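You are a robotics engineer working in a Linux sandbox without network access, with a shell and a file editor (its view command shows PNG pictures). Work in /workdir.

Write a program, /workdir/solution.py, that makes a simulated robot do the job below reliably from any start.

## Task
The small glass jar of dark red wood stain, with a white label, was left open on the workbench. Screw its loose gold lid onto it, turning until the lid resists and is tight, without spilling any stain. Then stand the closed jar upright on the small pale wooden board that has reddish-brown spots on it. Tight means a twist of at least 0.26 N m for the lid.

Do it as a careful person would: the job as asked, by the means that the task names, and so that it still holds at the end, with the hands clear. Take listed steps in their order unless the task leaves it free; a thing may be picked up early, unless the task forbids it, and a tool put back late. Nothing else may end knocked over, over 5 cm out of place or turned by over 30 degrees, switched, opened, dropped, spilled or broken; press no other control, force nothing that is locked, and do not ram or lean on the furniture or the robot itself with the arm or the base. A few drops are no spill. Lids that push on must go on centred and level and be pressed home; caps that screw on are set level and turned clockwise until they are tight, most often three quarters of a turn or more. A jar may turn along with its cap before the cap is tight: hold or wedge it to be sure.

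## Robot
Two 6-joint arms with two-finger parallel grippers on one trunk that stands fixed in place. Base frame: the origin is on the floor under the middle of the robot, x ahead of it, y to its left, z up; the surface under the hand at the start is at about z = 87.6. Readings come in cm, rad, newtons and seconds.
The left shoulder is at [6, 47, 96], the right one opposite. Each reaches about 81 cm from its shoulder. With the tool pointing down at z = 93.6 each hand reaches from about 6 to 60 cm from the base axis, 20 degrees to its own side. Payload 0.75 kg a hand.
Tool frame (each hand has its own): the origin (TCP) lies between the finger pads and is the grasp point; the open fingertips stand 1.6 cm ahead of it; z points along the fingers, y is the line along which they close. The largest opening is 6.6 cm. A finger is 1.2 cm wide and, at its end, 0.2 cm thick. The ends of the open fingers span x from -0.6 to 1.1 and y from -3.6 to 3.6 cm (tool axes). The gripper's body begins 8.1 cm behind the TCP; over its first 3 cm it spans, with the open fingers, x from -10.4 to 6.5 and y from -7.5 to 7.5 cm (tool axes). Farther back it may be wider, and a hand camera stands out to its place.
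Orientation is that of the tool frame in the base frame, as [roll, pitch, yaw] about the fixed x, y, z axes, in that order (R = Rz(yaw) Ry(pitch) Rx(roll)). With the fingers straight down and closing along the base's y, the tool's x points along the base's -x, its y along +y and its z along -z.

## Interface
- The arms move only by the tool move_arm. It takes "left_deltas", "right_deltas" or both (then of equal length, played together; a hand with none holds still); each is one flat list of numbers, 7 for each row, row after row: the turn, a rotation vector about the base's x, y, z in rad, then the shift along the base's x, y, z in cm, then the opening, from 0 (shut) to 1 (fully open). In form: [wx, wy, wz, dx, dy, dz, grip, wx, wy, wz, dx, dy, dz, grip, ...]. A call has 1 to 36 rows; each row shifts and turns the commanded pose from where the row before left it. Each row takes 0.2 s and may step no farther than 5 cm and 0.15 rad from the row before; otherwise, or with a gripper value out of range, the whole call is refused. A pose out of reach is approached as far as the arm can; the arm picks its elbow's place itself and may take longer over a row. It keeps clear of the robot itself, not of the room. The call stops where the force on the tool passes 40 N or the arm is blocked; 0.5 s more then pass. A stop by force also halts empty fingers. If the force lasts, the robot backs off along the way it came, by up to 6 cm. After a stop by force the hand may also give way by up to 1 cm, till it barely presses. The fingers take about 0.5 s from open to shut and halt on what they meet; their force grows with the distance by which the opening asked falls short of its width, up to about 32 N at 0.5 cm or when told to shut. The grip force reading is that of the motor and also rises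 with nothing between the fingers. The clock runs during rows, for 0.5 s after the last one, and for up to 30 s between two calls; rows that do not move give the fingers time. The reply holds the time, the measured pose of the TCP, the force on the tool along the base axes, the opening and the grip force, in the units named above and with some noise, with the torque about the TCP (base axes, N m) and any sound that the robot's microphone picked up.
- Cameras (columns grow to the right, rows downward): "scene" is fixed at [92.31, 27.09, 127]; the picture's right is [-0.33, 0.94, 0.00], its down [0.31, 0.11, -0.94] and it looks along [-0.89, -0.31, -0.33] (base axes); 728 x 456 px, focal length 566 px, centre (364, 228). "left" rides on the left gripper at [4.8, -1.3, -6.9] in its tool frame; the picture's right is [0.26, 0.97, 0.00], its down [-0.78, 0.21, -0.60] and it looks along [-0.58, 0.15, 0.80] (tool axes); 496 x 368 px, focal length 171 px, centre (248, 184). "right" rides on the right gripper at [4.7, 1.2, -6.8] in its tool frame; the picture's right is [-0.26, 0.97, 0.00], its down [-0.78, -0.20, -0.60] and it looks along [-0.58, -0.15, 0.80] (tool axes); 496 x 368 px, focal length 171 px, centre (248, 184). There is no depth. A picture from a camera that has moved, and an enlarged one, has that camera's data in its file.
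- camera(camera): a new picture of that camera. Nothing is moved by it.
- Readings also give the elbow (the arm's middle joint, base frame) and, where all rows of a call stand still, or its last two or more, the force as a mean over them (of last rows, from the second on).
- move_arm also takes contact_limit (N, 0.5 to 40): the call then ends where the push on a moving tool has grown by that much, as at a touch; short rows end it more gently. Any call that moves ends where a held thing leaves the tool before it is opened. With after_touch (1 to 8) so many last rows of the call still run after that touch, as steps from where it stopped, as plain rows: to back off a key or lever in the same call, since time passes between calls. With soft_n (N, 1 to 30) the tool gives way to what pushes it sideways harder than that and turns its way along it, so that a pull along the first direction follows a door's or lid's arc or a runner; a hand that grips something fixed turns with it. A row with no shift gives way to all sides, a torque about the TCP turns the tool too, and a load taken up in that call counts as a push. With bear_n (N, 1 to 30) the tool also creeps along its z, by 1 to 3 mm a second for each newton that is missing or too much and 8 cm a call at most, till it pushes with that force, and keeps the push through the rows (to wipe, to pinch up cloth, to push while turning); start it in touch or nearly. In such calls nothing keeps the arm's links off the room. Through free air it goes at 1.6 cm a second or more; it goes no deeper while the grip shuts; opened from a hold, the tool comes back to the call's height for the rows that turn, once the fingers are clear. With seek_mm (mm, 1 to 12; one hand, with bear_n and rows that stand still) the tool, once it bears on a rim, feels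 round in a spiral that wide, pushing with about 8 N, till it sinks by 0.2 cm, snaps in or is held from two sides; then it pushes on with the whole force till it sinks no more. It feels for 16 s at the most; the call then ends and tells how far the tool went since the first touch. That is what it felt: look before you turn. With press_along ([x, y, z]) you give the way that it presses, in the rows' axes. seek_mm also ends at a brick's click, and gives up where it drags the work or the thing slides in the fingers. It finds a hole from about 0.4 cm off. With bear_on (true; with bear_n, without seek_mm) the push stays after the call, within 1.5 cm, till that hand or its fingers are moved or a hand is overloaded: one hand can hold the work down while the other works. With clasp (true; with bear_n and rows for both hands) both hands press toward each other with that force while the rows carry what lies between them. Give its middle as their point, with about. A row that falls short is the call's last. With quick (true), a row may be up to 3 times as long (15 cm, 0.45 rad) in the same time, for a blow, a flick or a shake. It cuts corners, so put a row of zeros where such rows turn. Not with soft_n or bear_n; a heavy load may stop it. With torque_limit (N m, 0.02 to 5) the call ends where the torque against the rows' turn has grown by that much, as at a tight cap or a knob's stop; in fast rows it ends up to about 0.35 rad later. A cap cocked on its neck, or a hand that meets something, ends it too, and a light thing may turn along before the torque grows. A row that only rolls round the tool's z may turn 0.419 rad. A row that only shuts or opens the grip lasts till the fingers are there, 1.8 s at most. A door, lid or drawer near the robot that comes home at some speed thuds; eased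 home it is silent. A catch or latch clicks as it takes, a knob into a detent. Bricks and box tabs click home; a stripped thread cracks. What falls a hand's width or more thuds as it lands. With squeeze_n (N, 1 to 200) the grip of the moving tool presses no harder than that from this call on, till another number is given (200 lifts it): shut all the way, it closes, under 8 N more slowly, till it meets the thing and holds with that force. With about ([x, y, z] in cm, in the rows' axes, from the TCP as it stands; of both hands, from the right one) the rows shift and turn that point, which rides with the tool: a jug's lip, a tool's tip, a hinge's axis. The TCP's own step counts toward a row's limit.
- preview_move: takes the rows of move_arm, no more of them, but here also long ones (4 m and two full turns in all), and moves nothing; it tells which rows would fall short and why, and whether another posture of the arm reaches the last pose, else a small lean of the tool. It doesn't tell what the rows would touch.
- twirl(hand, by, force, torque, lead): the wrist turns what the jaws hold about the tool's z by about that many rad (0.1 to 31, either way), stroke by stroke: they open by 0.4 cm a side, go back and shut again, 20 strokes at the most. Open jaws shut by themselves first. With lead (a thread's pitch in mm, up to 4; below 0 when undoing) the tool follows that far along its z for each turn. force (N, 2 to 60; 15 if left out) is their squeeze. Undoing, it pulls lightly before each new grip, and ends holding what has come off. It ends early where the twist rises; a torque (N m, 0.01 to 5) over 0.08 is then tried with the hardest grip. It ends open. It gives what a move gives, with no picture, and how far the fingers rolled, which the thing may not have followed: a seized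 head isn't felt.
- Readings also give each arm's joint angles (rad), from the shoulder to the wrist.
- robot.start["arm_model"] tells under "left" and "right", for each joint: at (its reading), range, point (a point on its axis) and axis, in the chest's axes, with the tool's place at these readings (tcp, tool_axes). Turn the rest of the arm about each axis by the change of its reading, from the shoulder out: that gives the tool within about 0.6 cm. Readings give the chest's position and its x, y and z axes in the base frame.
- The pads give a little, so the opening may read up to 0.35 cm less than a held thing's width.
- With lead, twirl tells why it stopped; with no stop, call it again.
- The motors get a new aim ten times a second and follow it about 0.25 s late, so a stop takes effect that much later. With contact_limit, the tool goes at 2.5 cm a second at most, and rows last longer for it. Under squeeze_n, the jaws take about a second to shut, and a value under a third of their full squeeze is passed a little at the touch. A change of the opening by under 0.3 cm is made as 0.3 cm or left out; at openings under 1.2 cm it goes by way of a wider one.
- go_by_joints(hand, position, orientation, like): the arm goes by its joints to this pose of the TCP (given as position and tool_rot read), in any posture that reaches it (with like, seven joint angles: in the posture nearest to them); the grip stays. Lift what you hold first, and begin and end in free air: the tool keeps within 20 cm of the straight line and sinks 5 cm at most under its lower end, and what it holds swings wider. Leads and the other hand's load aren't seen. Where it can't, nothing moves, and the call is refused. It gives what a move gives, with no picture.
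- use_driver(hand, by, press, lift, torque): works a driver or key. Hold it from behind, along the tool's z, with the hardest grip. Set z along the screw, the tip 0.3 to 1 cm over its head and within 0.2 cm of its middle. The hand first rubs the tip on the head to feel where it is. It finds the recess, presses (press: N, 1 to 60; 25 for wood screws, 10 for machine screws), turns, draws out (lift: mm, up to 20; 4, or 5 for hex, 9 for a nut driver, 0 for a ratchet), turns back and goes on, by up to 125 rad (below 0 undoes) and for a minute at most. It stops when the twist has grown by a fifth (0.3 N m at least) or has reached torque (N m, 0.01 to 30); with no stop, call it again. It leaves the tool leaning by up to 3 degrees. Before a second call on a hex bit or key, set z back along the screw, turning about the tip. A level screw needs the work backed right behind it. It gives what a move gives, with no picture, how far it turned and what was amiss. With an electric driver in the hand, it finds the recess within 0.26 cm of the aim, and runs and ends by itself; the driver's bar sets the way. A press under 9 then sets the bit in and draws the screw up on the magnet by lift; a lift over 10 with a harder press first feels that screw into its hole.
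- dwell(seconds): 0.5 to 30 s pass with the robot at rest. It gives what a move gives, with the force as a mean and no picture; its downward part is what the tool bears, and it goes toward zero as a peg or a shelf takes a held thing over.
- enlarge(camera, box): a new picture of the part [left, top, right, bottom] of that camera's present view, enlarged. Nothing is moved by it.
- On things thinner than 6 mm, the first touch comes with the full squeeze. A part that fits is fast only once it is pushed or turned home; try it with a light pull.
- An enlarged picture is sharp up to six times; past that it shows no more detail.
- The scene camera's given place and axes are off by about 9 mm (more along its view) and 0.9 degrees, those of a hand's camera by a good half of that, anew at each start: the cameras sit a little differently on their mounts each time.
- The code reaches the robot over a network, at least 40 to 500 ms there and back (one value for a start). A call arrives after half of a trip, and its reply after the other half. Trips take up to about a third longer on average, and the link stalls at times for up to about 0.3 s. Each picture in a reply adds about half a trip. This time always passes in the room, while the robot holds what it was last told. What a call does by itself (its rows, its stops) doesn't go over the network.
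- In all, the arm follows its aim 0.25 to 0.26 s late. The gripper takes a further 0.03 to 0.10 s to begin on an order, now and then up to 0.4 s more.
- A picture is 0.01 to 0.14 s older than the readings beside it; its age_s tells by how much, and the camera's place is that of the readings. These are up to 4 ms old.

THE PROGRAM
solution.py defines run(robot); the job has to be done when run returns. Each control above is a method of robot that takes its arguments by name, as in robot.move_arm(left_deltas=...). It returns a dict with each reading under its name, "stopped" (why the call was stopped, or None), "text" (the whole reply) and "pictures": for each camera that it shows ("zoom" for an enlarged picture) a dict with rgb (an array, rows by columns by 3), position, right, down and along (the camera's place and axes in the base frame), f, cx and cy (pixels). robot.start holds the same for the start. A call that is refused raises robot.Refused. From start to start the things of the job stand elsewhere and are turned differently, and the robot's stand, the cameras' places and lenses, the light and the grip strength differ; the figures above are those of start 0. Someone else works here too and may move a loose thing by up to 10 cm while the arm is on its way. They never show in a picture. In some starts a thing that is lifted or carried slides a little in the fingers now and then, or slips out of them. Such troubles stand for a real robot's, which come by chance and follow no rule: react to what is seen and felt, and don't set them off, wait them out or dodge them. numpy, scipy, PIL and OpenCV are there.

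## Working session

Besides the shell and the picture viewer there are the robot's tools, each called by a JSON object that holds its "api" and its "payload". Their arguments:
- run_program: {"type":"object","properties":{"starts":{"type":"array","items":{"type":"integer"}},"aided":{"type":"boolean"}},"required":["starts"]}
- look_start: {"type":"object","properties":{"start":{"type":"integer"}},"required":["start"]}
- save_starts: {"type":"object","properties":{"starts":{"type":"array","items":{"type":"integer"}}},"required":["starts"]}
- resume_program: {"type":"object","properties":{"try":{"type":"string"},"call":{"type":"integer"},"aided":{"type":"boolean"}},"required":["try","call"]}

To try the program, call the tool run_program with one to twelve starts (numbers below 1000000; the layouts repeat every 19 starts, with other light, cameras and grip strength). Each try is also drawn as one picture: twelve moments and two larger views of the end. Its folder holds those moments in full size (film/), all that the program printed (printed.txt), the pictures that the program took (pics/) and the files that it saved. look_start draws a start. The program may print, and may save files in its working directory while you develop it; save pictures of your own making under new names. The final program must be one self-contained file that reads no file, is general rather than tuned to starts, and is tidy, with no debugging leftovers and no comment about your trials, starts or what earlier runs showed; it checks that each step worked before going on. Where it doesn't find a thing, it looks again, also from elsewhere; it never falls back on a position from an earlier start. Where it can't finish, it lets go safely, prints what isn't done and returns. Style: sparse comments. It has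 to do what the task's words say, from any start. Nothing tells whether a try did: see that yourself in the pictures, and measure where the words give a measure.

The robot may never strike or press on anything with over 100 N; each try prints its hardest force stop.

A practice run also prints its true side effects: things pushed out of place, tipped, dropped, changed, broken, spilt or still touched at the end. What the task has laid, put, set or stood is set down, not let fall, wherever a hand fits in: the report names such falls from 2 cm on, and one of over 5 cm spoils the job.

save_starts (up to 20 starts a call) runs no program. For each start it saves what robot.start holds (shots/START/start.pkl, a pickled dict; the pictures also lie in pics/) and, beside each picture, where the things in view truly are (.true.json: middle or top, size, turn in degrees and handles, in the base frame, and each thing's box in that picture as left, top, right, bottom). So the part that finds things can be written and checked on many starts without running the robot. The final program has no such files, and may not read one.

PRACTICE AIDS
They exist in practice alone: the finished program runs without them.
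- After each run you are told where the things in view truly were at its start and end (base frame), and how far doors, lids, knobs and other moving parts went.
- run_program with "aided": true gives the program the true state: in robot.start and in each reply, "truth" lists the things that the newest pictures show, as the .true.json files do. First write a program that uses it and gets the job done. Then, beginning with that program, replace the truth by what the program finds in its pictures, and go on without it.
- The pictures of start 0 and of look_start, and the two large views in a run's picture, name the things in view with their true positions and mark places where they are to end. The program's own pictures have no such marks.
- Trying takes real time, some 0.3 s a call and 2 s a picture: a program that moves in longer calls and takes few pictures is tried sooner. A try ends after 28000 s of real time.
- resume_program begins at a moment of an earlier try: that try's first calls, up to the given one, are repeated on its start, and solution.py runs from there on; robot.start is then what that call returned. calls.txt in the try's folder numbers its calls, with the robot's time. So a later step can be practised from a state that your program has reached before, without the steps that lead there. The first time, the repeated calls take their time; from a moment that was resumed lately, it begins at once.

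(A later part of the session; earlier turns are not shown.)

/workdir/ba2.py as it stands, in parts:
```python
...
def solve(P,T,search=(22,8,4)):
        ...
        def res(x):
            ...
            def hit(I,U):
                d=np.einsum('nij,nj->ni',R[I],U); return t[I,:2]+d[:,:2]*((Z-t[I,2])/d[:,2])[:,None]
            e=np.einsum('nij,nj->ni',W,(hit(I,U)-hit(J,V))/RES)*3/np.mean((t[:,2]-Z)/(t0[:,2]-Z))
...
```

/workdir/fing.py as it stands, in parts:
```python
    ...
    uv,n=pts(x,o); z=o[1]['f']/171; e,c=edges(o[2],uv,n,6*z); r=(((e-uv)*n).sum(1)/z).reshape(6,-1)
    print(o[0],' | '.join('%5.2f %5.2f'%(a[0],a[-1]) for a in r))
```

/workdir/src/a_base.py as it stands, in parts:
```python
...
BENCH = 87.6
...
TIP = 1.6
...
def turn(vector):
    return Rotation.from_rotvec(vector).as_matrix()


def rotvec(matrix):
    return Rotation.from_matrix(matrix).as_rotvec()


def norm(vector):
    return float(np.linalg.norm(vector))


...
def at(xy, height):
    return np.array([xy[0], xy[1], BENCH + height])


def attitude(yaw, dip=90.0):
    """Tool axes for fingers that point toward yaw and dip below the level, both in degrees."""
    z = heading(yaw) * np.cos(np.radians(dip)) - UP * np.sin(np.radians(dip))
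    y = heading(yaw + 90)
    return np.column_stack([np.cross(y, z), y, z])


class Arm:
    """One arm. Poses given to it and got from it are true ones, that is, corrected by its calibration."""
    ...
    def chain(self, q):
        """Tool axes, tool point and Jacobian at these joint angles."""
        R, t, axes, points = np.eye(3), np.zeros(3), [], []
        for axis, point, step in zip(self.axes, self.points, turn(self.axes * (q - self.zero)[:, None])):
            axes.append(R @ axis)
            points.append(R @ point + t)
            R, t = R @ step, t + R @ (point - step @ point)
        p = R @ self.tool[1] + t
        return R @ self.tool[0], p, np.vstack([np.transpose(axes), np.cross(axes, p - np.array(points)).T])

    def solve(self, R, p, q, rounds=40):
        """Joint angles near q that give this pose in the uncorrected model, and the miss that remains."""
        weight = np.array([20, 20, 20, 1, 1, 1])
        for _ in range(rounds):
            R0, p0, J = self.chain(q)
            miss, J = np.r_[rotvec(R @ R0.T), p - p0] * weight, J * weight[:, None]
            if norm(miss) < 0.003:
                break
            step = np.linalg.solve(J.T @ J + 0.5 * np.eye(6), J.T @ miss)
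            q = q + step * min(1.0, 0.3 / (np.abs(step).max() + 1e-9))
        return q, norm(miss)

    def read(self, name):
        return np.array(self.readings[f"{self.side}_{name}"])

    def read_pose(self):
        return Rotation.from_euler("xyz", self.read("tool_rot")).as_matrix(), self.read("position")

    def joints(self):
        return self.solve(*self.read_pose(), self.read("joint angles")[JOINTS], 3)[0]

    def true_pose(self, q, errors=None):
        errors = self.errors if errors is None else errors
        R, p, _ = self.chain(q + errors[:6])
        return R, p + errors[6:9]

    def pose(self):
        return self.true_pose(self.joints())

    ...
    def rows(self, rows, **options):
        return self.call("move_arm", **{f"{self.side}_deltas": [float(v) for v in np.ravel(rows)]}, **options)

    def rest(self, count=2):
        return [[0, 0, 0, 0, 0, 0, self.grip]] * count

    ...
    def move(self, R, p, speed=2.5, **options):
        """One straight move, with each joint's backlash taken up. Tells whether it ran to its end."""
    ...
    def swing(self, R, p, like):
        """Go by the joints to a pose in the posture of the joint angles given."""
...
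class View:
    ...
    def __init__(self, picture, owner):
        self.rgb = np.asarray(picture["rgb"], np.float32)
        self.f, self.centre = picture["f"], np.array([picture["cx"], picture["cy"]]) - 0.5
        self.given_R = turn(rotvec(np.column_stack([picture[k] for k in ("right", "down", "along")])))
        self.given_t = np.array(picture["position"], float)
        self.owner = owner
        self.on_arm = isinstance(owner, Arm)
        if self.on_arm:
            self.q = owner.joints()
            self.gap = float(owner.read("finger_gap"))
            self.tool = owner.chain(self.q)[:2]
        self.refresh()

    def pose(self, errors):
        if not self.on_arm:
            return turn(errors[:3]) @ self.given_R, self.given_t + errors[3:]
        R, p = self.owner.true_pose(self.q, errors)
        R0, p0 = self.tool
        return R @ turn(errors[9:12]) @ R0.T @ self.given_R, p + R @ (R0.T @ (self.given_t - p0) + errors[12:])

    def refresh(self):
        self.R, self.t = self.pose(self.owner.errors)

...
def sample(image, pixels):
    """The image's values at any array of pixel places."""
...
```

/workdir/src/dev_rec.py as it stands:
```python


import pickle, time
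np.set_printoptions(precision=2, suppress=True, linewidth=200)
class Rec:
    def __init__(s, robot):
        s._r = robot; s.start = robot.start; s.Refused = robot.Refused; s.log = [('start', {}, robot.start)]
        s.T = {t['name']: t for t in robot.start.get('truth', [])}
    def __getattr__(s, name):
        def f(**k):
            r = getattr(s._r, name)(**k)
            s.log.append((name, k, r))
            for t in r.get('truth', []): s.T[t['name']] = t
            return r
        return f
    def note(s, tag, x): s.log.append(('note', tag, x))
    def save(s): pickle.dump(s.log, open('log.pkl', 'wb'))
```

```bash
cd /workdir; cat > dv.py <<'E'
import pickle, sys, glob, numpy as np
def core(parts):
    ns={}
    for p in parts: exec(compile(open('/workdir/src/'+p).read(),p,'exec'),ns)
    return ns
class Fake:
    def __init__(s,start): s.start=start
np.set_printoptions(precision=2,suppress=True,linewidth=220)
E
cat > bl.py <<'E'
from dv import *
globals().update(core(['a_base.py']))
for run in sys.argv[1:]:
    log=pickle.load(open(run+'/log.pkl','rb')); st=log[0][2]; rd=dict(st)
    A={h:Arm(Fake(st),rd,h) for h in('left','right')}; cmd={h:A[h].read_pose() for h in A}; prev={h:A[h].joints() for h in A}
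    for name,k,r in log[1:]:
        if name!='move_arm': continue
        rd.update(r)
        for h in A:
            if h+'_deltas' not in k: continue
            R,p=cmd[h]
            for row in np.reshape(k[h+'_deltas'],(-1,7)): R=turn(row[:3])@R; p=p+row[3:6]
            cmd[h]=R,p; q=A[h].joints(); qc=A[h].solve(R,p,q)[0]
            print(h[0],'moved',(q-prev[h]),'lead mrad',((qc-q)*1000).round(0)); prev[h]=q
E
python3 bl.py runs/005_start0 runs/005_start3 | sort -s -k1,1
```

```text
l moved [-0.14 -0.11  0.28 -0.   -0.16 -0.14] lead mrad [ -1. -15.   4.   0.  -7.  -5.]
l moved [ 0.   -0.01 -0.    0.   -0.   -0.  ] lead mrad [  4.  -9. -10.  -1.  -4.  -2.]
l moved [-0.01  0.38 -0.32 -0.01 -0.06  0.34] lead mrad [ -6.  14. -22.   6.   8.  -2.]
l moved [ 0.25  0.19 -0.37  0.03  0.18 -0.96] lead mrad [  5.  20. -38. -11.  18.  -7.]
l moved [ 0.04 -0.43  0.82 -0.05 -0.99 -0.05] lead mrad [  7. -21.  -5. -22.  -2.  16.]
l moved [-0.08 -0.13  0.1  -0.22  0.15  0.43] lead mrad [ -4. -14.  -7.  -9.   7.  11.]
l moved [-0.33 -0.35  0.53  0.   -0.18 -0.33] lead mrad [ -1. -13.   9.  -4. -12.   0.]
l moved [ 0.   -0.01  0.   -0.   -0.   -0.  ] lead mrad [  9.  12.  -6.  -9. -12.   9.]
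l moved [-0.01  0.39 -0.31 -0.01 -0.07  0.34] lead mrad [ -0.  25. -32.  -3.  11.   8.]
l moved [ 0.25  0.21 -0.41  0.03  0.21 -0.96] lead mrad [  9.  10. -11. -16.  -2.   2.]
l moved [ 0.04 -0.44  0.85 -0.05 -1.   -0.05] lead mrad [ 16. -22.   3. -39. -15.  35.]
l moved [-0.08 -0.15  0.11 -0.23  0.14  0.44] lead mrad [  6. -10.  -4. -23.   5.  28.]
r moved [-0.    0.04  0.18 -0.   -0.24 -0.  ] lead mrad [  0.  29. -22.  -1.   6.   2.]
r moved [-0.26 -0.09  0.21  0.   -0.08 -0.52] lead mrad [  4. -20.  -5.  -9.   1.   1.]
r moved [ 0.11  0.03 -0.1  -0.05  0.04  1.23] lead mrad [ -3.  16. -16.  13.   3.   6.]
r moved [ 0.06 -0.16  0.23  0.06 -0.04 -1.67] lead mrad [ 10. -20.  -1. -13.  -0.   2.]
r moved [-0.05 -0.01 -0.22 -0.04  0.21  0.98] lead mrad [ -7.   7. -16.   2.   6.   9.]
r moved [-0.11 -0.36  0.42  0.03 -0.07 -0.27] lead mrad [ -4.  -7.   4.   1. -10.  -2.]
r moved [ 0.02  0.32 -0.15 -0.   -0.18  0.02] lead mrad [  1.  18. -32.   2.   8.   5.]
r moved [-0.27 -0.1   0.17  0.02 -0.07 -0.52] lead mrad [  0. -30.   7.  -7.  -3.  -6.]
r moved [ 0.11  0.02 -0.06 -0.05  0.03  1.23] lead mrad [-5.  8. -6. 10. -4. -2.]
r moved [ 0.06 -0.16  0.22  0.06 -0.04 -1.68] lead mrad [  8. -21.   1. -17.  -3.   1.]
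r moved [-0.05 -0.   -0.23 -0.05  0.22  0.98] lead mrad [ -5.   6. -11.  -2.   4.   2.]
r moved [-0.11 -0.35  0.43  0.02 -0.08 -0.27] lead mrad [ -3. -14.  11.   0.  -8.  -2.]
```

```bash
cd /workdir/src; cat > e_bl.py <<'E'
def run(robot):
    robot = Rec(robot)
    rd = dict(robot.start)
    L, R = Arm(robot, rd, 'left'), Arm(robot, rd, 'right')
    out = open('out.txt', 'w')
    def sweep(a):
        q0 = a.joints(); qc = q0.copy(); H = []
        for s in [1] * 5 + [-1] * 11 + [1] * 11:
            R0, p0, _ = a.chain(qc); qc = qc + s * (0.012 if len(H) < 5 else 0.005); R1, p1, _ = a.chain(qc)
            a.rows([[*rotvec(R1 @ R0.T), *(p1 - p0), 1]] + a.rest(1)); H.append(np.r_[qc[0] - q0[0], qc - a.joints()] * 1000)
        print(np.array(H).T.round(0).astype(int), file=out)
    try:
        L.move(attitude(0), np.array([30, 28, 112.]))
        R.move(attitude(-40), np.array([32, -6, 103.])); sweep(R)
        R.move(attitude(0), np.array([28, -24, 112.]))
        L.swing(attitude(-45, 15), np.array([32, 0, 108.]), np.array([1.0, 0, 1.8, 0, -0.4, 0]))
        print(L.joints(), L.pose(), robot.log[-1][2]['text'][-300:], file=out); sweep(L)
    finally:
        robot.save(); out.close()
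E
cat a_base.py dev_rec.py e_bl.py > ../solution.py
```

```text
(no output)
```

{"api": "run_program", "payload": {"starts": [0,2]}}

```text
start 0: the program ran to its end; ended at 62 s after 58 calls; force stops 0; side effects: none; picture: runs/006_start0/film.png
truly, at the start (base frame, cm): stain jar middle [35.5, 5.7, 92.0], turned 47.0 degrees; maple blank middle [36.3, 20.0, 88.6], turned 74.0 degrees; lid middle [39.0, -10.0, 88.3], turned -90.0 degrees; felt rubbing block middle [57.0, -16.0, 89.1], turned -10.0 degrees; guitar neck middle [63.0, 24.3, 89.1], turned 90.0 degrees
truly, at the end (base frame, cm): stain jar middle [35.5, 5.7, 92.0], turned 47.0 degrees; maple blank middle [36.3, 20.0, 88.6], turned 74.0 degrees; lid middle [39.0, -10.0, 88.3], turned -90.0 degrees; felt rubbing block middle [57.0, -16.0, 89.1], turned -10.0 degrees; guitar neck middle [63.0, 24.3, 89.1], turned 90.0 degrees; truss rod wrench middle [66.3, -34.6, 88.5], turned 177.0 degrees

start 2: the program ran to its end; ended at 71 s after 58 calls; force stops 0; side effects: none; picture: runs/006_start2/film.png
truly, at the start (base frame, cm): stain jar middle [42.0, 3.4, 92.0], turned -127.0 degrees; maple blank middle [27.4, 6.0, 88.6], turned -89.0 degrees; lid middle [34.0, -15.0, 88.3], turned -90.0 degrees; felt rubbing block middle [52.0, -21.0, 89.1], turned -10.0 degrees; guitar neck middle [58.0, 19.3, 89.1], turned 90.0 degrees
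truly, at the end (base frame, cm): stain jar middle [42.0, 3.4, 92.0], turned -127.0 degrees; maple blank middle [27.4, 6.0, 88.6], turned -89.0 degrees; lid middle [34.0, -15.0, 88.3], turned -90.0 degrees; felt rubbing block middle [52.0, -21.0, 89.1], turned -10.0 degrees; guitar neck middle [58.0, 19.3, 89.1], turned 90.0 degrees; truss rod wrench middle [61.3, -39.6, 88.5], turned 177.0 degrees
```

```bash
cd /workdir; cat runs/006_start0/out.txt; cat runs/006_start2/out.txt | grep -v '^[a-z]'
```

```text
[[ 12  24  36  48  60  55  50  45  40  35  30  25  20  15  10   5  10  15  20  25  30  35  40  45  50  55  60]
 [  0   3   4   2   3  -3  -4  -3  -2  -4  -3  -3  -4  -4  -3  -3   2   5   1   4   1   1   1   2   2   2   1]
 [  1   2   2   0   4  -3  -7 -13 -18 -22 -27 -31 -34 -39 -37 -39 -33 -28 -24 -20 -14 -10  -4   0   4   5  -3]
 [  2  -1  -2   1  -3  -5 -10 -11 -10 -14  -5 -10 -15 -12 -14 -10  -2   2   4  -1  -5  -5  -8  -2 -11  -7  -3]
 [  2   2   1   5   2   1  -1   1  -1  -1  -3  -2   1   0  -1   1   4   2   6   3   8   5   4   5   5   5   6]
 [  9  11   9  10  13   6   7   5   2   5   2   9   9   4  10   7   5   9   6   9  11   9  14   8  14  16   8]
 [ -7  -4  -2  -4  -2  -7 -10 -12 -11 -12 -13 -11 -14 -14 -13 -15  -2   2  -2   1   0   0  -7  -6  -5  -2  -3]]
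[ 1.21  0.08  1.92  1.28 -0.42 -1.13] (array([[-0.19,  0.71,  0.68],
       [ 0.19,  0.7 , -0.68],
       [-0.96, -0.  , -0.27]]), array([ 32.09,  -0.03, 107.81])) 9, 9.5, 4.4]
right_ft_torque: [0.21, -0.29, -0.06]
right_finger_gap: 6.59
right_finger_force: 0.0
right_joint angles: [0.803, -0.103, 0.0, 1.492, 0.009, 1.773, 0.798]
right_elbow: [7.98, -44.98, 126.5]
chest position: [0.01, -0.0, 96.0]
chest axes: [[1.0, 0.0, 0.0], [0.0, 1.0, 0.0], [0.0, 0.0, 1.0]]
[[ 12  24  36  48  60  55  50  45  40  35  30  25  20  15  10   5  10  15  20  25  30  35  40  45  50  55  60]
 [ -3  -1   0   2  -4  -8 -10 -10 -11 -10  -9 -10  -9  -7  -7  -8  -3   1  -3  -3  -3  -7  -5  -5  -1   1   0]
 [ -3  -3  -2   0  -2  -7 -12 -16 -21 -26 -30 -35 -35 -33 -32 -32 -27 -21 -16 -12  -6  -1  -3  -2  -3  -2  -1]
 [ -2  -1   1  -6   0  -7 -10 -15 -14 -16 -17 -13 -16 -15 -16 -18 -12  -8  -5  -1  -4  -6  -1   0  -1  -6  -1]
 [  3   3   7  18   5  -8 -12 -10   2   1   3 -14   4   2   0   6   4  20   8  -1  13  12 -15  -4   1  33  11]
 [ 16  13  10   7  15   9  10  10  11  11   9  10   8   6   5   6  10  10  11  12  13  18  15  19  11  11  11]
 [  1   1  -2 -16  -6   6  10   3  -7  -3  -5  12  -6   3  -1  -5   2 -17  -4   4 -11 -12  16   5  -1 -30  -8]]
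[[ 12  24  36  48  60  55  50  45  40  35  30  25  20  15  10   5  10  15  20  25  30  35  40  45  50  55  60]
 [  4   2   4   1   2  -3  -3  -1  -2  -1   2  -2   0   0  -1   1   1   2   5   1   5   2   5   6   2   3   4]
 [  2   7  10   7  11   4  -2  -8 -13 -17 -22 -27 -31 -35 -35 -37 -31 -25 -20 -15  -9  -4   2   6  11   9  12]
 [  3   3  -2   6  -3  -7 -11 -12  -5 -12 -13 -12 -15  -9  -9  -6  -1   0   2  -1  -3   0   1  -8 -10  -7  -6]
 [  3   8   7   6   7   4   5   1   3   2   0   3   1  -1   1  -2   5   5   5   9   6   6   5   2   8   7   5]
 [ 13  16  17  13  18  12   9  11   6   9  11   9  14  11   8   7  14  17  12  15  18  17  16  19  21  17  18]
 [ -3  -4   0  -3  -2  -7  -8  -6  -8  -9  -7 -12 -10  -8 -11 -11 -11  -8  -6  -8  -3  -4   0   0  -2  -3   0]]
[ 1.21  0.08  1.92  1.27 -0.42 -1.12] (array([[-0.19,  0.71,  0.68],
       [ 0.18,  0.7 , -0.69],
       [-0.97, -0.  , -0.26]]), array([ 32.07,  -0.07, 107.92])) 7.8, 8.9, 3.7]
[[ 12  24  36  48  60  55  50  45  40  35  30  25  20  15  10   5  10  15  20  25  30  35  40  45  50  55  60]
 [ -2   0  -1  -5  -3  -6  -9  -8  -6  -8  -7  -7  -8  -6  -9  -9  -3  -2   0  -4  -4  -4  -4  -3  -6  -3  -2]
 [ -2   2   1  -4  -2  -8 -12 -17 -22 -27 -32 -34 -36 -32 -35 -34 -28 -23 -17 -13  -7  -3  -1  -1   0   1  -1]
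 [  1  -1  -4  -4  -5 -10 -15 -17 -21 -17 -16 -15 -18 -19 -14 -17 -11  -7  -2  -1   0   2   1  -3   0   0   1]
 [ -8 -17  -6  -4   1  -2 -12 -14  -3 -24 -30 -28  -7  -5 -29 -12 -10  -4 -16  -4   6 -14 -16   4 -17 -19  -2]
 [ 14   7   9  15  13   6   7   6   5   7   6   3   8   6   7   7  11  11   9  17  15  11  10  12  17  11  13]
 [  9  19   6   0  -4  -6   3   4  -4  20  23  20  -1   2  25  10  11   1  17   3  -7  10  10 -10  19  19   4]]
```

```bash
cd /workdir/src; sed -i 's/^BACKLASH = .*/BACKLASH = np.array([0.003, 0.019, 0.007, 0.0025, 0.003, 0.004])/' a_base.py
cat > b_cal.py <<'E'
class Plan:
    """A picture laid flat on a level plane."""
    STEP, CORNER, SIZE = 0.1, np.array([15.0, -35.0]), (520, 800)

    def __init__(self, view, height=0.0):
        self.view = view
        place = np.column_stack([[self.STEP, 0, 0], [0, self.STEP, 0], at(self.CORNER, height) - view.t])
        lens = np.array([[view.f, 0, view.centre[0]], [0, view.f, view.centre[1]], [0, 0, 1]])
        H = lens @ view.R.T @ place
        self.rgb = cv2.warpPerspective(view.rgb, H, self.SIZE, flags=cv2.INTER_CUBIC | cv2.WARP_INVERSE_MAP)
        x, y = np.meshgrid(*map(np.arange, self.SIZE))
        self.seen = H[2, 0] * x + H[2, 1] * y + H[2, 2] > 1
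        if view.on_arm:
            foot = (view.t[:2] - self.CORNER) / self.STEP
            self.seen &= np.hypot(x - foot[0], y - foot[1]) * self.STEP < 2.2 * (view.t[2] - BENCH)
        red, green, blue = np.moveaxis(self.rgb, -1, 0)
        self.wood = self.seen & (red > 60) & (red > 1.15 * blue) & (green > 0.5 * red)

    def grain(self):
        """The fine pattern of the wood, and where it is valid."""
        mask = cv2.erode(self.wood.astype(np.float32), np.ones((7, 7)))
        level = np.log(np.maximum(self.rgb[..., 1], 0) + 10) * mask
        fine, coarse = (cv2.GaussianBlur(level, (0, 0), s) / (cv2.GaussianBlur(mask, (0, 0), s) + 1e-4) for s in (1.5, 10))
        return (fine - coarse) * mask, mask

    def ray(self, x, y):
        return self.view.R.T @ (at(self.CORNER + self.STEP * np.array([x, y]), 0) - self.view.t)


def match_grain(first, second, search, half=18):
    """Places of like patches in two plans, each with the root of its sharpness matrix."""
    (A, mask_a), (B, mask_b) = first, second
    both = cv2.blur(mask_a * mask_b, (2 * half + 1,) * 2)
    wide = half + search
    for y, x in itertools.product(*(range(wide + 1, n - wide - 1, 24) for n in A.shape)):
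        if both[y, x] < 0.97:
            continue
        fit = cv2.matchTemplate(B[y - wide:y + wide + 1, x - wide:x + wide + 1],
                                A[y - half:y + half + 1, x - half:x + half + 1], cv2.TM_CCOEFF_NORMED)
        _, best, _, (u, v) = cv2.minMaxLoc(fit)
        if best < 0.65 or not (0 < u < 2 * search and 0 < v < 2 * search):
            continue
        w = fit[v - 1:v + 2, u - 1:u + 2].astype(float)
        cross = (w[2, 2] + w[0, 0] - w[0, 2] - w[2, 0]) / 4
        bend = -np.array([[w[1, 2] + w[1, 0] - 2 * w[1, 1], cross], [cross, w[2, 1] + w[0, 1] - 2 * w[1, 1]]])
        if np.linalg.eigvalsh(bend)[0] < 1e-4:
            continue
        du, dv = np.linalg.solve(bend, np.array([w[1, 2] - w[1, 0], w[2, 1] - w[0, 1]]) / 2)
        if max(abs(du), abs(dv)) < 1.5:
            yield (x, y), (x + u - search + du, y + v - search + dv), np.linalg.cholesky(bend / (1.05 - best)).T


class Fingertips:
    """The outline of the fingertips in a hand's pictures, which tells where its camera really sits."""

    def __init__(self, views):
        self.view = views[-1]
        self.image = np.percentile([v.rgb[..., 0] for v in views], 75, axis=0)
        lines = []
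        for side in (-1, 1):
            near, far = np.array([0.8, self.view.gap / 2, TIP]), np.array([-0.18, self.view.gap / 2, TIP])
            outer = near + [0, 0.19, 0]
            ends = [(near, far), (far, far + [-0.69, 0.19, -2]), (outer, outer + [0.41, 0.85, -2])]
            lines += list(np.array(ends) * [1, side, 1])
        self.lines = np.array(lines)
        self.found = None

    def outline(self, camera_turn, camera_shift):
        view, (R0, p0) = self.view, self.view.tool
        place = R0.T @ (view.given_t - p0) + camera_shift
        local = (self.lines - place[..., None, None, :]) @ (turn(camera_turn) @ R0.T @ view.given_R)
        ends = local[..., :2] / local[..., 2:] * view.f + view.centre
        start, way = ends[..., :1, :], ends[..., 1:, :] - ends[..., :1, :]
        pixels = start + way * np.linspace(0.2, 0.85, 6)[:, None]
        return pixels, way[..., ::-1] * [1, -1] / np.linalg.norm(way, axis=-1, keepdims=True)

    def search(self):
        shifts = np.array(list(itertools.product(np.arange(-1.6, 1.6, 0.08), np.arange(-1.6, 1.6, 0.08),
                                                 np.arange(-2.1, 2.2, 0.15))))
        level = np.log(cv2.GaussianBlur(self.image, (0, 0), 0.8) + 30)
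        pixels, normals = self.outline(np.zeros(3), shifts)
        pixels = pixels[..., ::2, :]
        step = np.abs(sample(level, pixels + 1.5 * normals) - sample(level, pixels - 1.5 * normals))
        return shifts[step.sum((1, 2)).argmax()]

    def measure(self, errors):
        pixels, normals = self.outline(errors[9:12], errors[12:])
        offsets = np.arange(-4, 4.1, 0.25)
        profile = sample(self.image, pixels[..., None, :] + normals[..., None, :] * offsets[:, None])
        step = np.abs(profile[..., 4:] - profile[..., :-4])
        weight = np.maximum(step - 0.5 * step.max(-1, keepdims=True), 1e-9)
        self.found = pixels + normals * (weight @ offsets[2:-2] / weight.sum(-1))[..., None]
        self.clear = step.max(-1) > 10

    def misses(self, errors):
        pixels, normals = self.outline(errors[9:12], errors[12:])
        return (((self.found - pixels) * normals).sum(-1) * self.clear).ravel()


def soften(misses):
    return misses / (1 + (misses ** 2).sum(-1, keepdims=True)) ** 0.35


def calibrate(views, arms, scene):
    """Fit the errors of both arms and all cameras so that the pictures agree. Tells whether they do."""
    owners = [*arms, scene]
    spread = np.r_[np.tile([0.012, 0.012, 0.012, 0.06, 0.05, 0.06] + [1.2] * 3 + [0.008] * 3 + [0.7] * 3, 2),
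                   [0.012] * 3 + [0.8] * 3]
    tips = [Fingertips([v for v in views if v.owner is arm]) for arm in arms]
    for arm, tip in zip(arms, tips):
        arm.errors[12:] = tip.search()
    owner_of = np.array([owners.index(v.owner) for v in views])
    heights = np.array([v.given_t[2] - BENCH for v in views])

    def patch_misses(x):
        errors = np.split(x, [15, 30])
        R, t = map(np.array, zip(*(v.pose(errors[k]) for v, k in zip(views, owner_of))))
        way = np.einsum("npij,npj->npi", R[pairs], rays)
        spots = t[pairs, :2] + way[..., :2] * (BENCH - t[pairs, 2:]) / way[..., 2:]
        scale = np.mean((t[:, 2] - BENCH) / heights)
        return np.einsum("nij,nj->ni", roots, spots[:, 0] - spots[:, 1]) * 30 / scale

    def misses(x):
        errors = np.split(x, [15, 30])
        parts = [soften(patch_misses(x)), x / spread]
        for arm, tip, e in zip(arms, tips, errors):
            parts.append(soften(tip.misses(e)[:, None] / 0.4))
            parts.append(np.mean([arm.true_pose(v.q, e)[1] - v.tool[1] for v in views if v.owner is arm], 0) / 0.4)
        return np.concatenate([np.ravel(part) for part in parts])

    for search, across in ((20, False), (28, True), (8, True), (4, True)):
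        for view in views:
            view.refresh()
        for arm, tip in zip(arms, tips):
            tip.measure(arm.errors)
        plans = [Plan(view) for view in views]
        grains = [plan.grain() for plan in plans]
        found = [((i, j), (plans[i].ray(*a), plans[j].ray(*b)), root)
                 for i, j in itertools.combinations(range(len(views)), 2) if across or owner_of[i] == owner_of[j]
                 for a, b, root in match_grain(grains[i], grains[j], search)]
        if len(found) < 100:
            return False
        pairs, rays, roots = map(np.array, zip(*found))
        x = least_squares(misses, np.concatenate([o.errors for o in owners]), x_scale=spread, max_nfev=25).x
        for owner, errors in zip(owners, np.split(x, [15, 30])):
            owner.errors = errors
    for view in views:
        view.refresh()
    good = owner_of[pairs[np.linalg.norm(patch_misses(x), axis=1) < 1]]
    counts = [np.sum(np.all(np.sort(good) == pair, axis=1)) for pair in ([0, 0], [1, 1], [0, 1])]
    tip_misses = [np.mean(tip.clear.ravel() & (np.abs(tip.misses(arm.errors)) < 0.8)) for arm, tip in zip(arms, tips)]
    calibrate.info = counts, tip_misses, len(found), np.median(np.linalg.norm(patch_misses(x), axis=1))
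    return min(counts) >= 40 and min(tip_misses) > 0.7


E
cd ..; cat >> dv.py <<'E'
def replay(ns,run,upto=None):
    log=pickle.load(open(run+'/log.pkl','rb')); st=log[0][2]; rd=dict(st); f=Fake(st)
    A={h:ns['Arm'](f,rd,h) for h in('left','right')}; A['scene']=ns['SceneCamera'](f); V=[]; T={t['name']:t for t in st.get('truth',[])}
    for i,(name,k,r) in enumerate(log):
        if name=='note': continue
        if 'left_position' in r: rd.update(r)
        for t in r.get('truth',[]): T[t['name']]=t
        if name in('camera','enlarge'):
            v=ns['View'](list(r['pictures'].values())[0],A[k['camera']]); v.T=dict(T); v.i=i; v.zoom=name=='enlarge'; v.name=k['camera']; V.append(v)
    return A,V,log
E
cat > t_cal.py <<'E'
from dv import *
import time
ns=core(['a_base.py','b_cal.py']); globals().update(ns)
for run in sys.argv[1:]:
    A,V,log=replay(ns,run); t0=time.time()
    ok=calibrate(V[:11],[A['left'],A['right']],A['scene'])
    print(run,ok,calibrate.info,round(time.time()-t0,1))
    for h in('right','left'):
        e=A[h].errors; print('  ',h,np.degrees(e[:6]),e[6:9],np.degrees(e[9:12]),e[12:])
    e=A['scene'].errors; print('   scene',np.degrees(e[:3]),e[3:])
    pickle.dump({h:A[h].errors for h in A},open(run+'/cal.pkl','wb'))
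E
python3 t_cal.py runs/005_start*
```

```text
runs/005_start0 False ([np.int64(476), np.int64(352), np.int64(647)], [np.float64(0.9722222222222222), np.float64(0.6666666666666666)], 2424, np.float64(0.6414511178462954)) 48.1
   right [ 0.83  0.14 -0.35 -5.24  1.68  2.36] [-0.33  0.84 -0.12] [-0.21 -0.03  0.42] [ 0.69 -0.16 -1.13]
   left [ 0.76 -0.03 -0.28  0.47  0.94  3.25] [0.65 0.51 0.04] [-0.24  0.37 -0.24] [-0.35 -0.68  0.85]
   scene [-0.2   0.38  0.3 ] [-1.2  -0.69 -0.04]
runs/005_start1 True ([np.int64(533), np.int64(464), np.int64(770)], [np.float64(0.9722222222222222), np.float64(0.8055555555555556)], 3104, np.float64(0.5724434581515935)) 52.3
   right [-0.85 -0.07 -0.17  2.25  0.91 -0.33] [ 0.35 -0.02 -0.05] [-0.02 -0.07 -0.37] [-0.04  0.36 -0.27]
   left [-0.4  -0.5   0.41  1.24 -0.83  0.42] [-0.09  0.21 -0.03] [0.11 0.15 0.18] [-0.12 -0.12  0.7 ]
   scene [ 0.53 -0.01 -0.17] [-0.06  0.14 -0.54]
runs/005_start2 False ([np.int64(291), np.int64(395), np.int64(541)], [np.float64(0.6666666666666666), np.float64(0.6666666666666666)], 2492, np.float64(0.8331337345468837)) 51.7
   right [ 0.3   0.12  0.18 -0.49 -1.05  1.32] [-0.09  0.08  0.19] [0.2  0.14 0.33] [-0.46 -0.04  1.03]
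   left [ 0.56  0.16  0.48 -1.75 -2.13  2.03] [-0.43 -0.13  0.18] [-0.13 -0.04  0.38] [-0.22  0.09 -0.01]
   scene [ 0.9  -0.17  0.08] [-0.03  0.52  0.44]
runs/005_start3 False ([np.int64(618), np.int64(370), np.int64(822)], [np.float64(0.5833333333333334), np.float64(0.9444444444444444)], 3029, np.float64(0.5439867524794137)) 57.4
   right [-0.06  0.39 -0.57 -0.93  2.39  0.28] [-0.01  0.2  -0.02] [-0.37 -0.21 -0.42] [-0.33  0.29  0.47]
   left [-0.01 -0.04  0.12  0.4   0.68 -1.51] [ 0.25  0.11 -0.09] [ 0.17 -0.03  0.75] [ 0.83 -0.45 -0.86]
   scene [-0.59  0.05 -0.65] [0.25 0.91 0.05]
```

```bash
cd /workdir; cat > t_tip.py <<'E'
from dv import *
import time
ns=core(['a_base.py','b_cal.py']); globals().update(ns)
for run in sys.argv[1:]:
    A,V,log=replay(ns,run)
    for h in('right','left'):
        tip=Fingertips([v for v in V if v.owner is A[h]]); t0=time.time(); e=np.zeros(15); e[12:]=tip.search(); s=e[12:].copy(); t1=time.time()-t0
        for it in range(3):
            tip.measure(e); e[9:]=least_squares(lambda x:np.r_[tip.misses(np.r_[np.zeros(9),x])/.3,x[:3]/.002],e[9:],loss='soft_l1').x
        r=tip.misses(e).reshape(6,6)
        print(h[0],s,e[12:],round(t1,1),' | '.join('%5.2f %5.2f'%(a[0],a[-1]) for a in r))
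E
python3 t_tip.py runs/005_start*;  python3 -m cProfile -s cumtime t_cal.py runs/005_start1 | head -40 | cut -c1-150
```

```text
r [ 0.64 -0.24 -0.9 ] [ 0.65 -0.2  -1.04] 1.4  0.08 -0.04 | -0.18  0.06 |  0.26 -0.34 | -0.13 -0.10 |  0.06  0.13 |  0.00  0.11
l [-0.32 -0.64  0.9 ] [-0.29 -0.64  0.8 ] 0.5 -0.13  0.07 | -0.06  0.21 |  0.04 -0.15 |  0.13  0.04 | -0.17 -0.11 | -0.17  0.05
r [-0.16  0.4  -0.15] [-0.11  0.38 -0.25] 0.6 -0.07 -0.10 |  0.20 -0.01 | -0.07 -0.17 |  0.20  0.16 | -0.04 -0.09 | -0.02 -0.29
l [-0.08 -0.16  0.75] [-0.1  -0.17  0.68] 1.2  0.10  0.11 |  0.04  0.09 |  0.13  0.02 |  0.02  0.07 |  0.03 -0.07 |  0.11  0.10
r [-0.4  -0.16  1.05] [-0.4  -0.14  0.93] 0.4  0.05  0.04 | -0.17 -0.04 |  0.18 -0.13 |  0.16 -0.11 |  0.07 -0.14 | -0.18 -0.07
l [-0.24  0.   -0.  ] [-0.2   0.01 -0.09] 0.4  0.13  0.00 |  0.13  0.24 | -0.03 -0.10 |  0.10  0.11 |  0.19 -0.06 |  0.06  0.13
r [-0.4  0.4  0.6] [-0.39  0.39  0.5 ] 0.4 -0.16 -0.16 | -0.17  0.40 | -0.23 -0.08 | -0.07 -0.08 |  0.17 -0.13 |  0.05  0.06
l [ 0.72 -0.64 -0.75] [ 0.73 -0.57 -0.73] 0.4 -0.27 -0.25 |  0.09  0.05 |  0.16 -0.01 |  0.09  0.03 |  0.11 -0.02 |  0.07  0.09
runs/005_start1 True ([np.int64(533), np.int64(464), np.int64(770)], [np.float64(0.9722222222222222), np.float64(0.8055555555555556)], 3104, np.float6
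   right [-0.85 -0.07 -0.17  2.25  0.91 -0.33] [ 0.35 -0.02 -0.05] [-0.02 -0.07 -0.37] [-0.04  0.36 -0.27]
   left [-0.4  -0.5   0.41  1.24 -0.83  0.42] [-0.09  0.21 -0.03] [0.11 0.15 0.18] [-0.12 -0.12  0.7 ]
   scene [ 0.53 -0.01 -0.17] [-0.06  0.14 -0.54]
         8520616 function calls (8503666 primitive calls) in 61.905 seconds

   Ordered by: cumulative time

   ncalls  tottime  percall  cumtime  percall filename:lineno(function)
    529/1    0.011    0.000   61.906   61.906 {built-in method builtins.exec}
        1    0.004    0.004   61.906   61.906 t_cal.py:1(<module>)
        1    0.121    0.121   60.600   60.600 b_cal.py:104(calibrate)
    11536    1.306    0.000   27.238    0.002 b_cal.py:30(match_grain)
        4    0.000    0.000   27.212    6.803 _util.py:684(inner)
        4    0.001    0.000   27.211    6.803 least_squares.py:266(least_squares)
        4    0.000    0.000   25.646    6.411 trf.py:113(trf)
        4    0.036    0.009   25.645    6.411 trf.py:415(trf_no_bounds)
     2481    0.020    0.000   24.590    0.010 _differentiable_functions.py:413(__call__)
     2481    0.014    0.000   24.564    0.010 least_squares.py:262(__call__)
     2481    0.337    0.000   24.549    0.010 b_cal.py:123(misses)
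       67    0.007    0.000   24.132    0.360 _numdiff.py:278(approx_derivative)
       67    0.108    0.002   24.108    0.360 _numdiff.py:663(_dense_difference)
     2412    0.037    0.000   23.967    0.010 _numdiff.py:871(__call__)
    13134   23.137    0.002   23.137    0.002 {matchTemplate}
       67    0.001    0.000   22.638    0.338 _differentiable_functions.py:739(jac)
       67    0.001    0.000   22.618    0.338 _differentiable_functions.py:702(_update_jac)
       63    0.002    0.000   22.616    0.359 _differentiable_functions.py:438(__call__)
    49700    0.496    0.000   17.396    0.000 a_base.py:104(true_pose)
    49730    7.255    0.000   16.916    0.000 a_base.py:73(chain)
     2483    2.148    0.001   13.214    0.005 b_cal.py:115(patch_misses)
    29796    0.082    0.000    9.918    0.000 b_cal.py:117(<genexpr>)
    27379    0.735    0.000    9.862    0.000 a_base.py:213(pose)
    49730    1.815    0.000    6.087    0.000 numeric.py:1556(cross)
   149234    1.009    0.000    3.680    0.000 numeric.py:1482(moveaxis)
       72    0.007    0.000    3.005    0.042 __init__.py:1(<module>)
       44    1.330    0.030    2.368    0.054 b_cal.py:5(__init__)
   298470    1.449    0.000    2.214    0.000 numeric.py:1420(normalize_axis_tuple)
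       63    0.003    0.000    2.199    0.035 _util.py:1203(wrapper)
       63    2.174    0.035    2.197    0.035 _decomp_svd.py:16(svd)
       44    0.130    0.003    1.914    0.044 b_cal.py:19(grain)
```

```bash
cd /workdir; cat > t_nom.py <<'E'
from dv import *
ns=core(['a_base.py']); globals().update(ns)
np.set_printoptions(precision=3)
for run in sys.argv[1:]:
    A,V,log=replay(ns,run)
    for h in('right','left'):
        m=np.array([np.r_[v.tool[0].T@(v.given_t-v.tool[1]),rotvec(v.tool[0].T@v.given_R)] for v in V if v.owner is A[h]])
        print(h[0],m.mean(0),m.std(0), m[:,1])
E
python3 t_nom.py runs/005_start*
```

```text
r [ 4.688  1.296 -6.923 -0.447 -0.583  1.759] [0.009 0.013 0.015 0.001 0.001 0.   ] [1.312 1.278 1.29  1.294 1.308]
l [ 4.748 -1.233 -7.005 -0.543 -0.419  1.264] [0.015 0.027 0.006 0.    0.001 0.001] [-1.243 -1.254 -1.183 -1.255 -1.229]
r [ 4.815  1.312 -7.001 -0.449 -0.583  1.76 ] [0.019 0.023 0.011 0.001 0.001 0.001] [1.323 1.346 1.298 1.313 1.279]
l [ 4.764 -1.238 -7.009 -0.544 -0.419  1.265] [0.023 0.016 0.011 0.001 0.001 0.001] [-1.222 -1.229 -1.247 -1.265 -1.224]
r [ 4.76   1.275 -7.016 -0.449 -0.583  1.758] [0.016 0.017 0.015 0.001 0.001 0.001] [1.274 1.282 1.287 1.243 1.287]
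l [ 4.745 -1.244 -6.985 -0.545 -0.419  1.263] [0.022 0.027 0.008 0.002 0.001 0.001] [-1.249 -1.283 -1.258 -1.224 -1.207]
r [ 4.781  1.296 -7.002 -0.448 -0.582  1.759] [0.017 0.018 0.015 0.001 0.001 0.001] [1.306 1.301 1.303 1.308 1.259]
l [ 4.763 -1.259 -6.997 -0.543 -0.418  1.265] [0.015 0.029 0.027 0.001 0.002 0.001] [-1.243 -1.245 -1.267 -1.312 -1.228]
```

```bash
cd /workdir/src; python3 - <<'E'
s=open('a_base.py').read()
s=s.replace('''        """Tool axes, tool point and Jacobian at these joint angles."""''','''        """Tool axes and tool point at these joint angles, and the joints' axes and points."""''')
s=s.replace('''        p = R @ self.tool[1] + t
        return R @ self.tool[0], p, np.vstack([np.transpose(axes), np.cross(axes, p - np.array(points)).T])
''','''        return R @ self.tool[0], R @ self.tool[1] + t, (np.array(axes), np.array(points))
''')
s=s.replace('''            R0, p0, J = self.chain(q)
            miss, J = np.r_[rotvec(R @ R0.T), p - p0] * weight, J * weight[:, None]
''','''            R0, p0, (axes, points) = self.chain(q)
            miss = np.r_[rotvec(R @ R0.T), p - p0] * weight
            J = (np.c_[axes, np.cross(axes, p0 - points)] * weight).T
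''')
s=s.replace('''            self.tool = owner.chain(self.q)[:2]
''','''            self.tool = R, p = owner.chain(self.q)[:2]
            self.mount = R.T @ self.given_R, R.T @ (self.given_t - p)
''')
s=s.replace('''        R0, p0 = self.tool
        return R @ turn(errors[9:12]) @ R0.T @ self.given_R, p + R @ (R0.T @ (self.given_t - p0) + errors[12:])
''','''        return R @ turn(errors[9:12]) @ self.mount[0], p + R @ (self.mount[1] + errors[12:])
''')
open('a_base.py','w').write(s)
s=open('b_cal.py').read()
s=s.replace('''        self.view = views[-1]
''','''        self.view = views[-1]
        self.mount = [np.mean(part, axis=0) for part in zip(*(v.mount for v in views))]
''')
s=s.replace('''        view, (R0, p0) = self.view, self.view.tool
        place = R0.T @ (view.given_t - p0) + camera_shift
        local = (self.lines - place[..., None, None, :]) @ (turn(camera_turn) @ R0.T @ view.given_R)
        ends = local[..., :2] / local[..., 2:] * view.f + view.centre
''','''        local = (self.lines - (self.mount[1] + camera_shift)[..., None, None, :]) @ (turn(camera_turn) @ self.mount[0])
        ends = local[..., :2] / local[..., 2:] * self.view.f + self.view.centre
''')
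s=s.replace("return (fine - coarse) * mask, mask","return np.tanh((fine - coarse) / CL) * mask, mask")
s=s.replace('''    (A, mask_a), (B, mask_b) = first, second
''','''    (A, mask_a), (B, mask_b) = first, second
    k = 2 if search > 6 else 1
    A, mask_a, B, mask_b, search, half = A[::k, ::k], mask_a[::k, ::k], B[::k, ::k], mask_b[::k, ::k], search // k, half // k
''').replace("wide - 1, 24)","wide - 1, 26 // k)")
s=s.replace('''            yield (x, y), (x + u - search + du, y + v - search + dv), np.linalg.cholesky(bend / (1.05 - best)).T''','''            root = np.linalg.cholesky(bend / (1.05 - best)).T / k
            yield (k * x, k * y), (k * (x + u - search + du), k * (y + v - search + dv)), root''')
s=s.replace("max_nfev=25","max_nfev=12, ftol=1e-4").replace("best < 0.65","best < NC").replace("** 0.35","** PW").replace("class Plan:","CL, NC, PW = 0.03, 0.65, 0.35\nclass Plan:")
s=s.replace("calibrate.info = counts, tip_misses, len(found), np.median(np.linalg.norm(patch_misses(x), axis=1))","calibrate.info = np.r_[counts, tip_misses, len(found), np.median(np.linalg.norm(patch_misses(x), axis=1)), [np.std(t.misses(a.errors)) for a, t in zip(arms, tips)]]")
open('b_cal.py','w').write(s)
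E
cd ..; cat > t_cal2.py <<'E'
from dv import *
import time
ns=core(['a_base.py','b_cal.py']); globals().update(ns)
for par in eval(sys.argv[1]):
  ns['CL'],ns['NC'],ns['PW']=par; print(par)
  for run in sys.argv[2:]:
    A,V,log=replay(ns,run); t0=time.time()
    ok=calibrate(V[:11],[A['left'],A['right']],A['scene'])
    s=f'{run[-3:]} {ok} {calibrate.info} {time.time()-t0:.0f}s'
    for h,R,p,seed in(('right',attitude(-30),np.array([33,-6,97.]),[1,.4,1.2,0,1.5,1.5]),('left',attitude(-45,15),np.array([33,-6,93.]),[1.1,.3,1.8,.7,-.5,-.6])):
        a=A[h]; q=a.solve(R,p,np.array(seed))[0]; R1,p1=a.true_pose(q); s+=f' {h[0]} {np.degrees(rotvec(R1@R.T))} {p1-p}'
    print(s,flush=True)
E
export OMP_NUM_THREADS=1 OPENBLAS_NUM_THREADS=1; python3 t_cal2.py "[(10,.65,.35),(.03,.65,.35)]" runs/005_start* > /tmp/o1 & python3 t_cal2.py "[(.015,.6,.35),(.03,.7,.45)]" runs/005_start* > /tmp/o2; wait; cat /tmp/o1 /tmp/o2
```

```text
(10, 0.65, 0.35)
rt0 False [ 402.    315.    604.      1.      0.67 2095.      0.65    0.37    0.52] 27s r [-4.   -3.7  -1.08] [ 0.37 -0.12  0.  ] l [-2.02  3.01 -0.08] [-0.13  0.04 -0.04]
rt1 False [ 432.    396.    667.      1.      0.64 2724.      0.58    0.21    0.65] 29s r [ 0.72  2.21 -0.43] [ 0.16 -0.19 -0.  ] l [-1.07  0.52  1.72] [0.5  0.79 0.28]
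rt2 True [ 247.    331.    434.      1.      0.83 2158.      0.84    0.23    0.44] 25s r [ 0.33 -0.8  -1.06] [ 0.01  0.4  -0.16] l [-1.36 -1.25 -0.4 ] [-0.85 -0.33  0.44]
rt3 True [ 516.    334.    715.      0.78    0.72 2601.      0.57    0.47    0.53] 24s r [-2.37  0.45  0.09] [-0.01 -0.51 -0.12] l [ 1.34 -0.26 -0.42] [ 0.17  0.17 -0.38]
(0.03, 0.65, 0.35)
rt0 False [ 418.    312.    574.      1.      0.67 2114.      0.67    0.31    0.51] 25s r [-3.98 -3.74 -1.04] [ 0.38 -0.11 -0.01] l [-2.06  3.03 -0.05] [-0.13  0.01 -0.07]
rt1 False [ 434.    404.    669.      1.      0.67 2754.      0.62    0.19    0.64] 28s r [ 0.72  2.22 -0.34] [ 0.16 -0.19 -0.  ] l [-1.06  0.51  1.77] [0.5  0.77 0.27]
rt2 True [ 257.    331.    432.      1.      0.83 2163.      0.84    0.22    0.49] 25s r [ 0.35 -0.81 -0.98] [ 0.02  0.4  -0.16] l [-1.36 -1.25 -0.36] [-0.84 -0.34  0.43]
rt3 True [ 538.    338.    727.      0.83    0.72 2664.      0.57    0.46    0.53] 30s r [-2.39  0.47  0.  ] [-0.02 -0.51 -0.12] l [ 1.36 -0.29 -0.49] [ 0.15  0.18 -0.37]
(0.015, 0.6, 0.35)
rt0 False [ 410.    305.    556.      1.      0.67 2116.      0.68    0.28    0.5 ] 28s r [-3.99 -3.74 -1.04] [ 0.39 -0.1  -0.02] l [-2.08  3.04 -0.04] [-0.13 -0.01 -0.08]
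rt1 False [ 428.    394.    632.      1.      0.67 2771.      0.65    0.18    0.61] 26s r [ 0.72  2.21 -0.3 ] [ 0.16 -0.19  0.  ] l [-1.07  0.5   1.78] [0.5  0.77 0.26]
rt2 True [ 256.    339.    425.      1.      0.83 2185.      0.85    0.22    0.51] 24s r [ 0.36 -0.81 -0.96] [ 0.02  0.4  -0.17] l [-1.34 -1.26 -0.33] [-0.84 -0.34  0.43]
rt3 True [ 545.    337.    723.      0.83    0.72 2688.      0.6     0.47    0.52] 24s r [-2.39  0.47  0.01] [-0.03 -0.51 -0.12] l [ 1.37 -0.3  -0.49] [ 0.15  0.18 -0.37]
(0.03, 0.7, 0.45)
rt0 False [ 415.    303.    546.      1.      0.67 2014.      0.67    0.28    0.58] 27s r [-3.99 -3.73 -1.05] [ 0.38 -0.11 -0.02] l [-2.06  3.04 -0.07] [-0.13  0.01 -0.07]
rt1 False [ 433.    399.    659.      1.      0.67 2691.      0.61    0.17    0.73] 28s r [ 0.71  2.23 -0.34] [ 0.16 -0.19 -0.04] l [-1.06  0.5   1.77] [0.5  0.77 0.27]
rt2 False [ 250.    338.    424.      1.      0.67 2116.      0.83    0.18    1.29] 27s r [ 0.4  -0.86 -0.31] [ 0.01  0.39 -0.23] l [-1.34 -1.27 -0.4 ] [-0.84 -0.35  0.42]
rt3 False [ 532.    331.    717.      0.75    0.67 2624.      0.57    0.47    0.55] 28s r [-2.39  0.47  0.02] [-0.01 -0.52 -0.12] l [ 1.37 -0.3  -0.44] [ 0.16  0.17 -0.38]
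```

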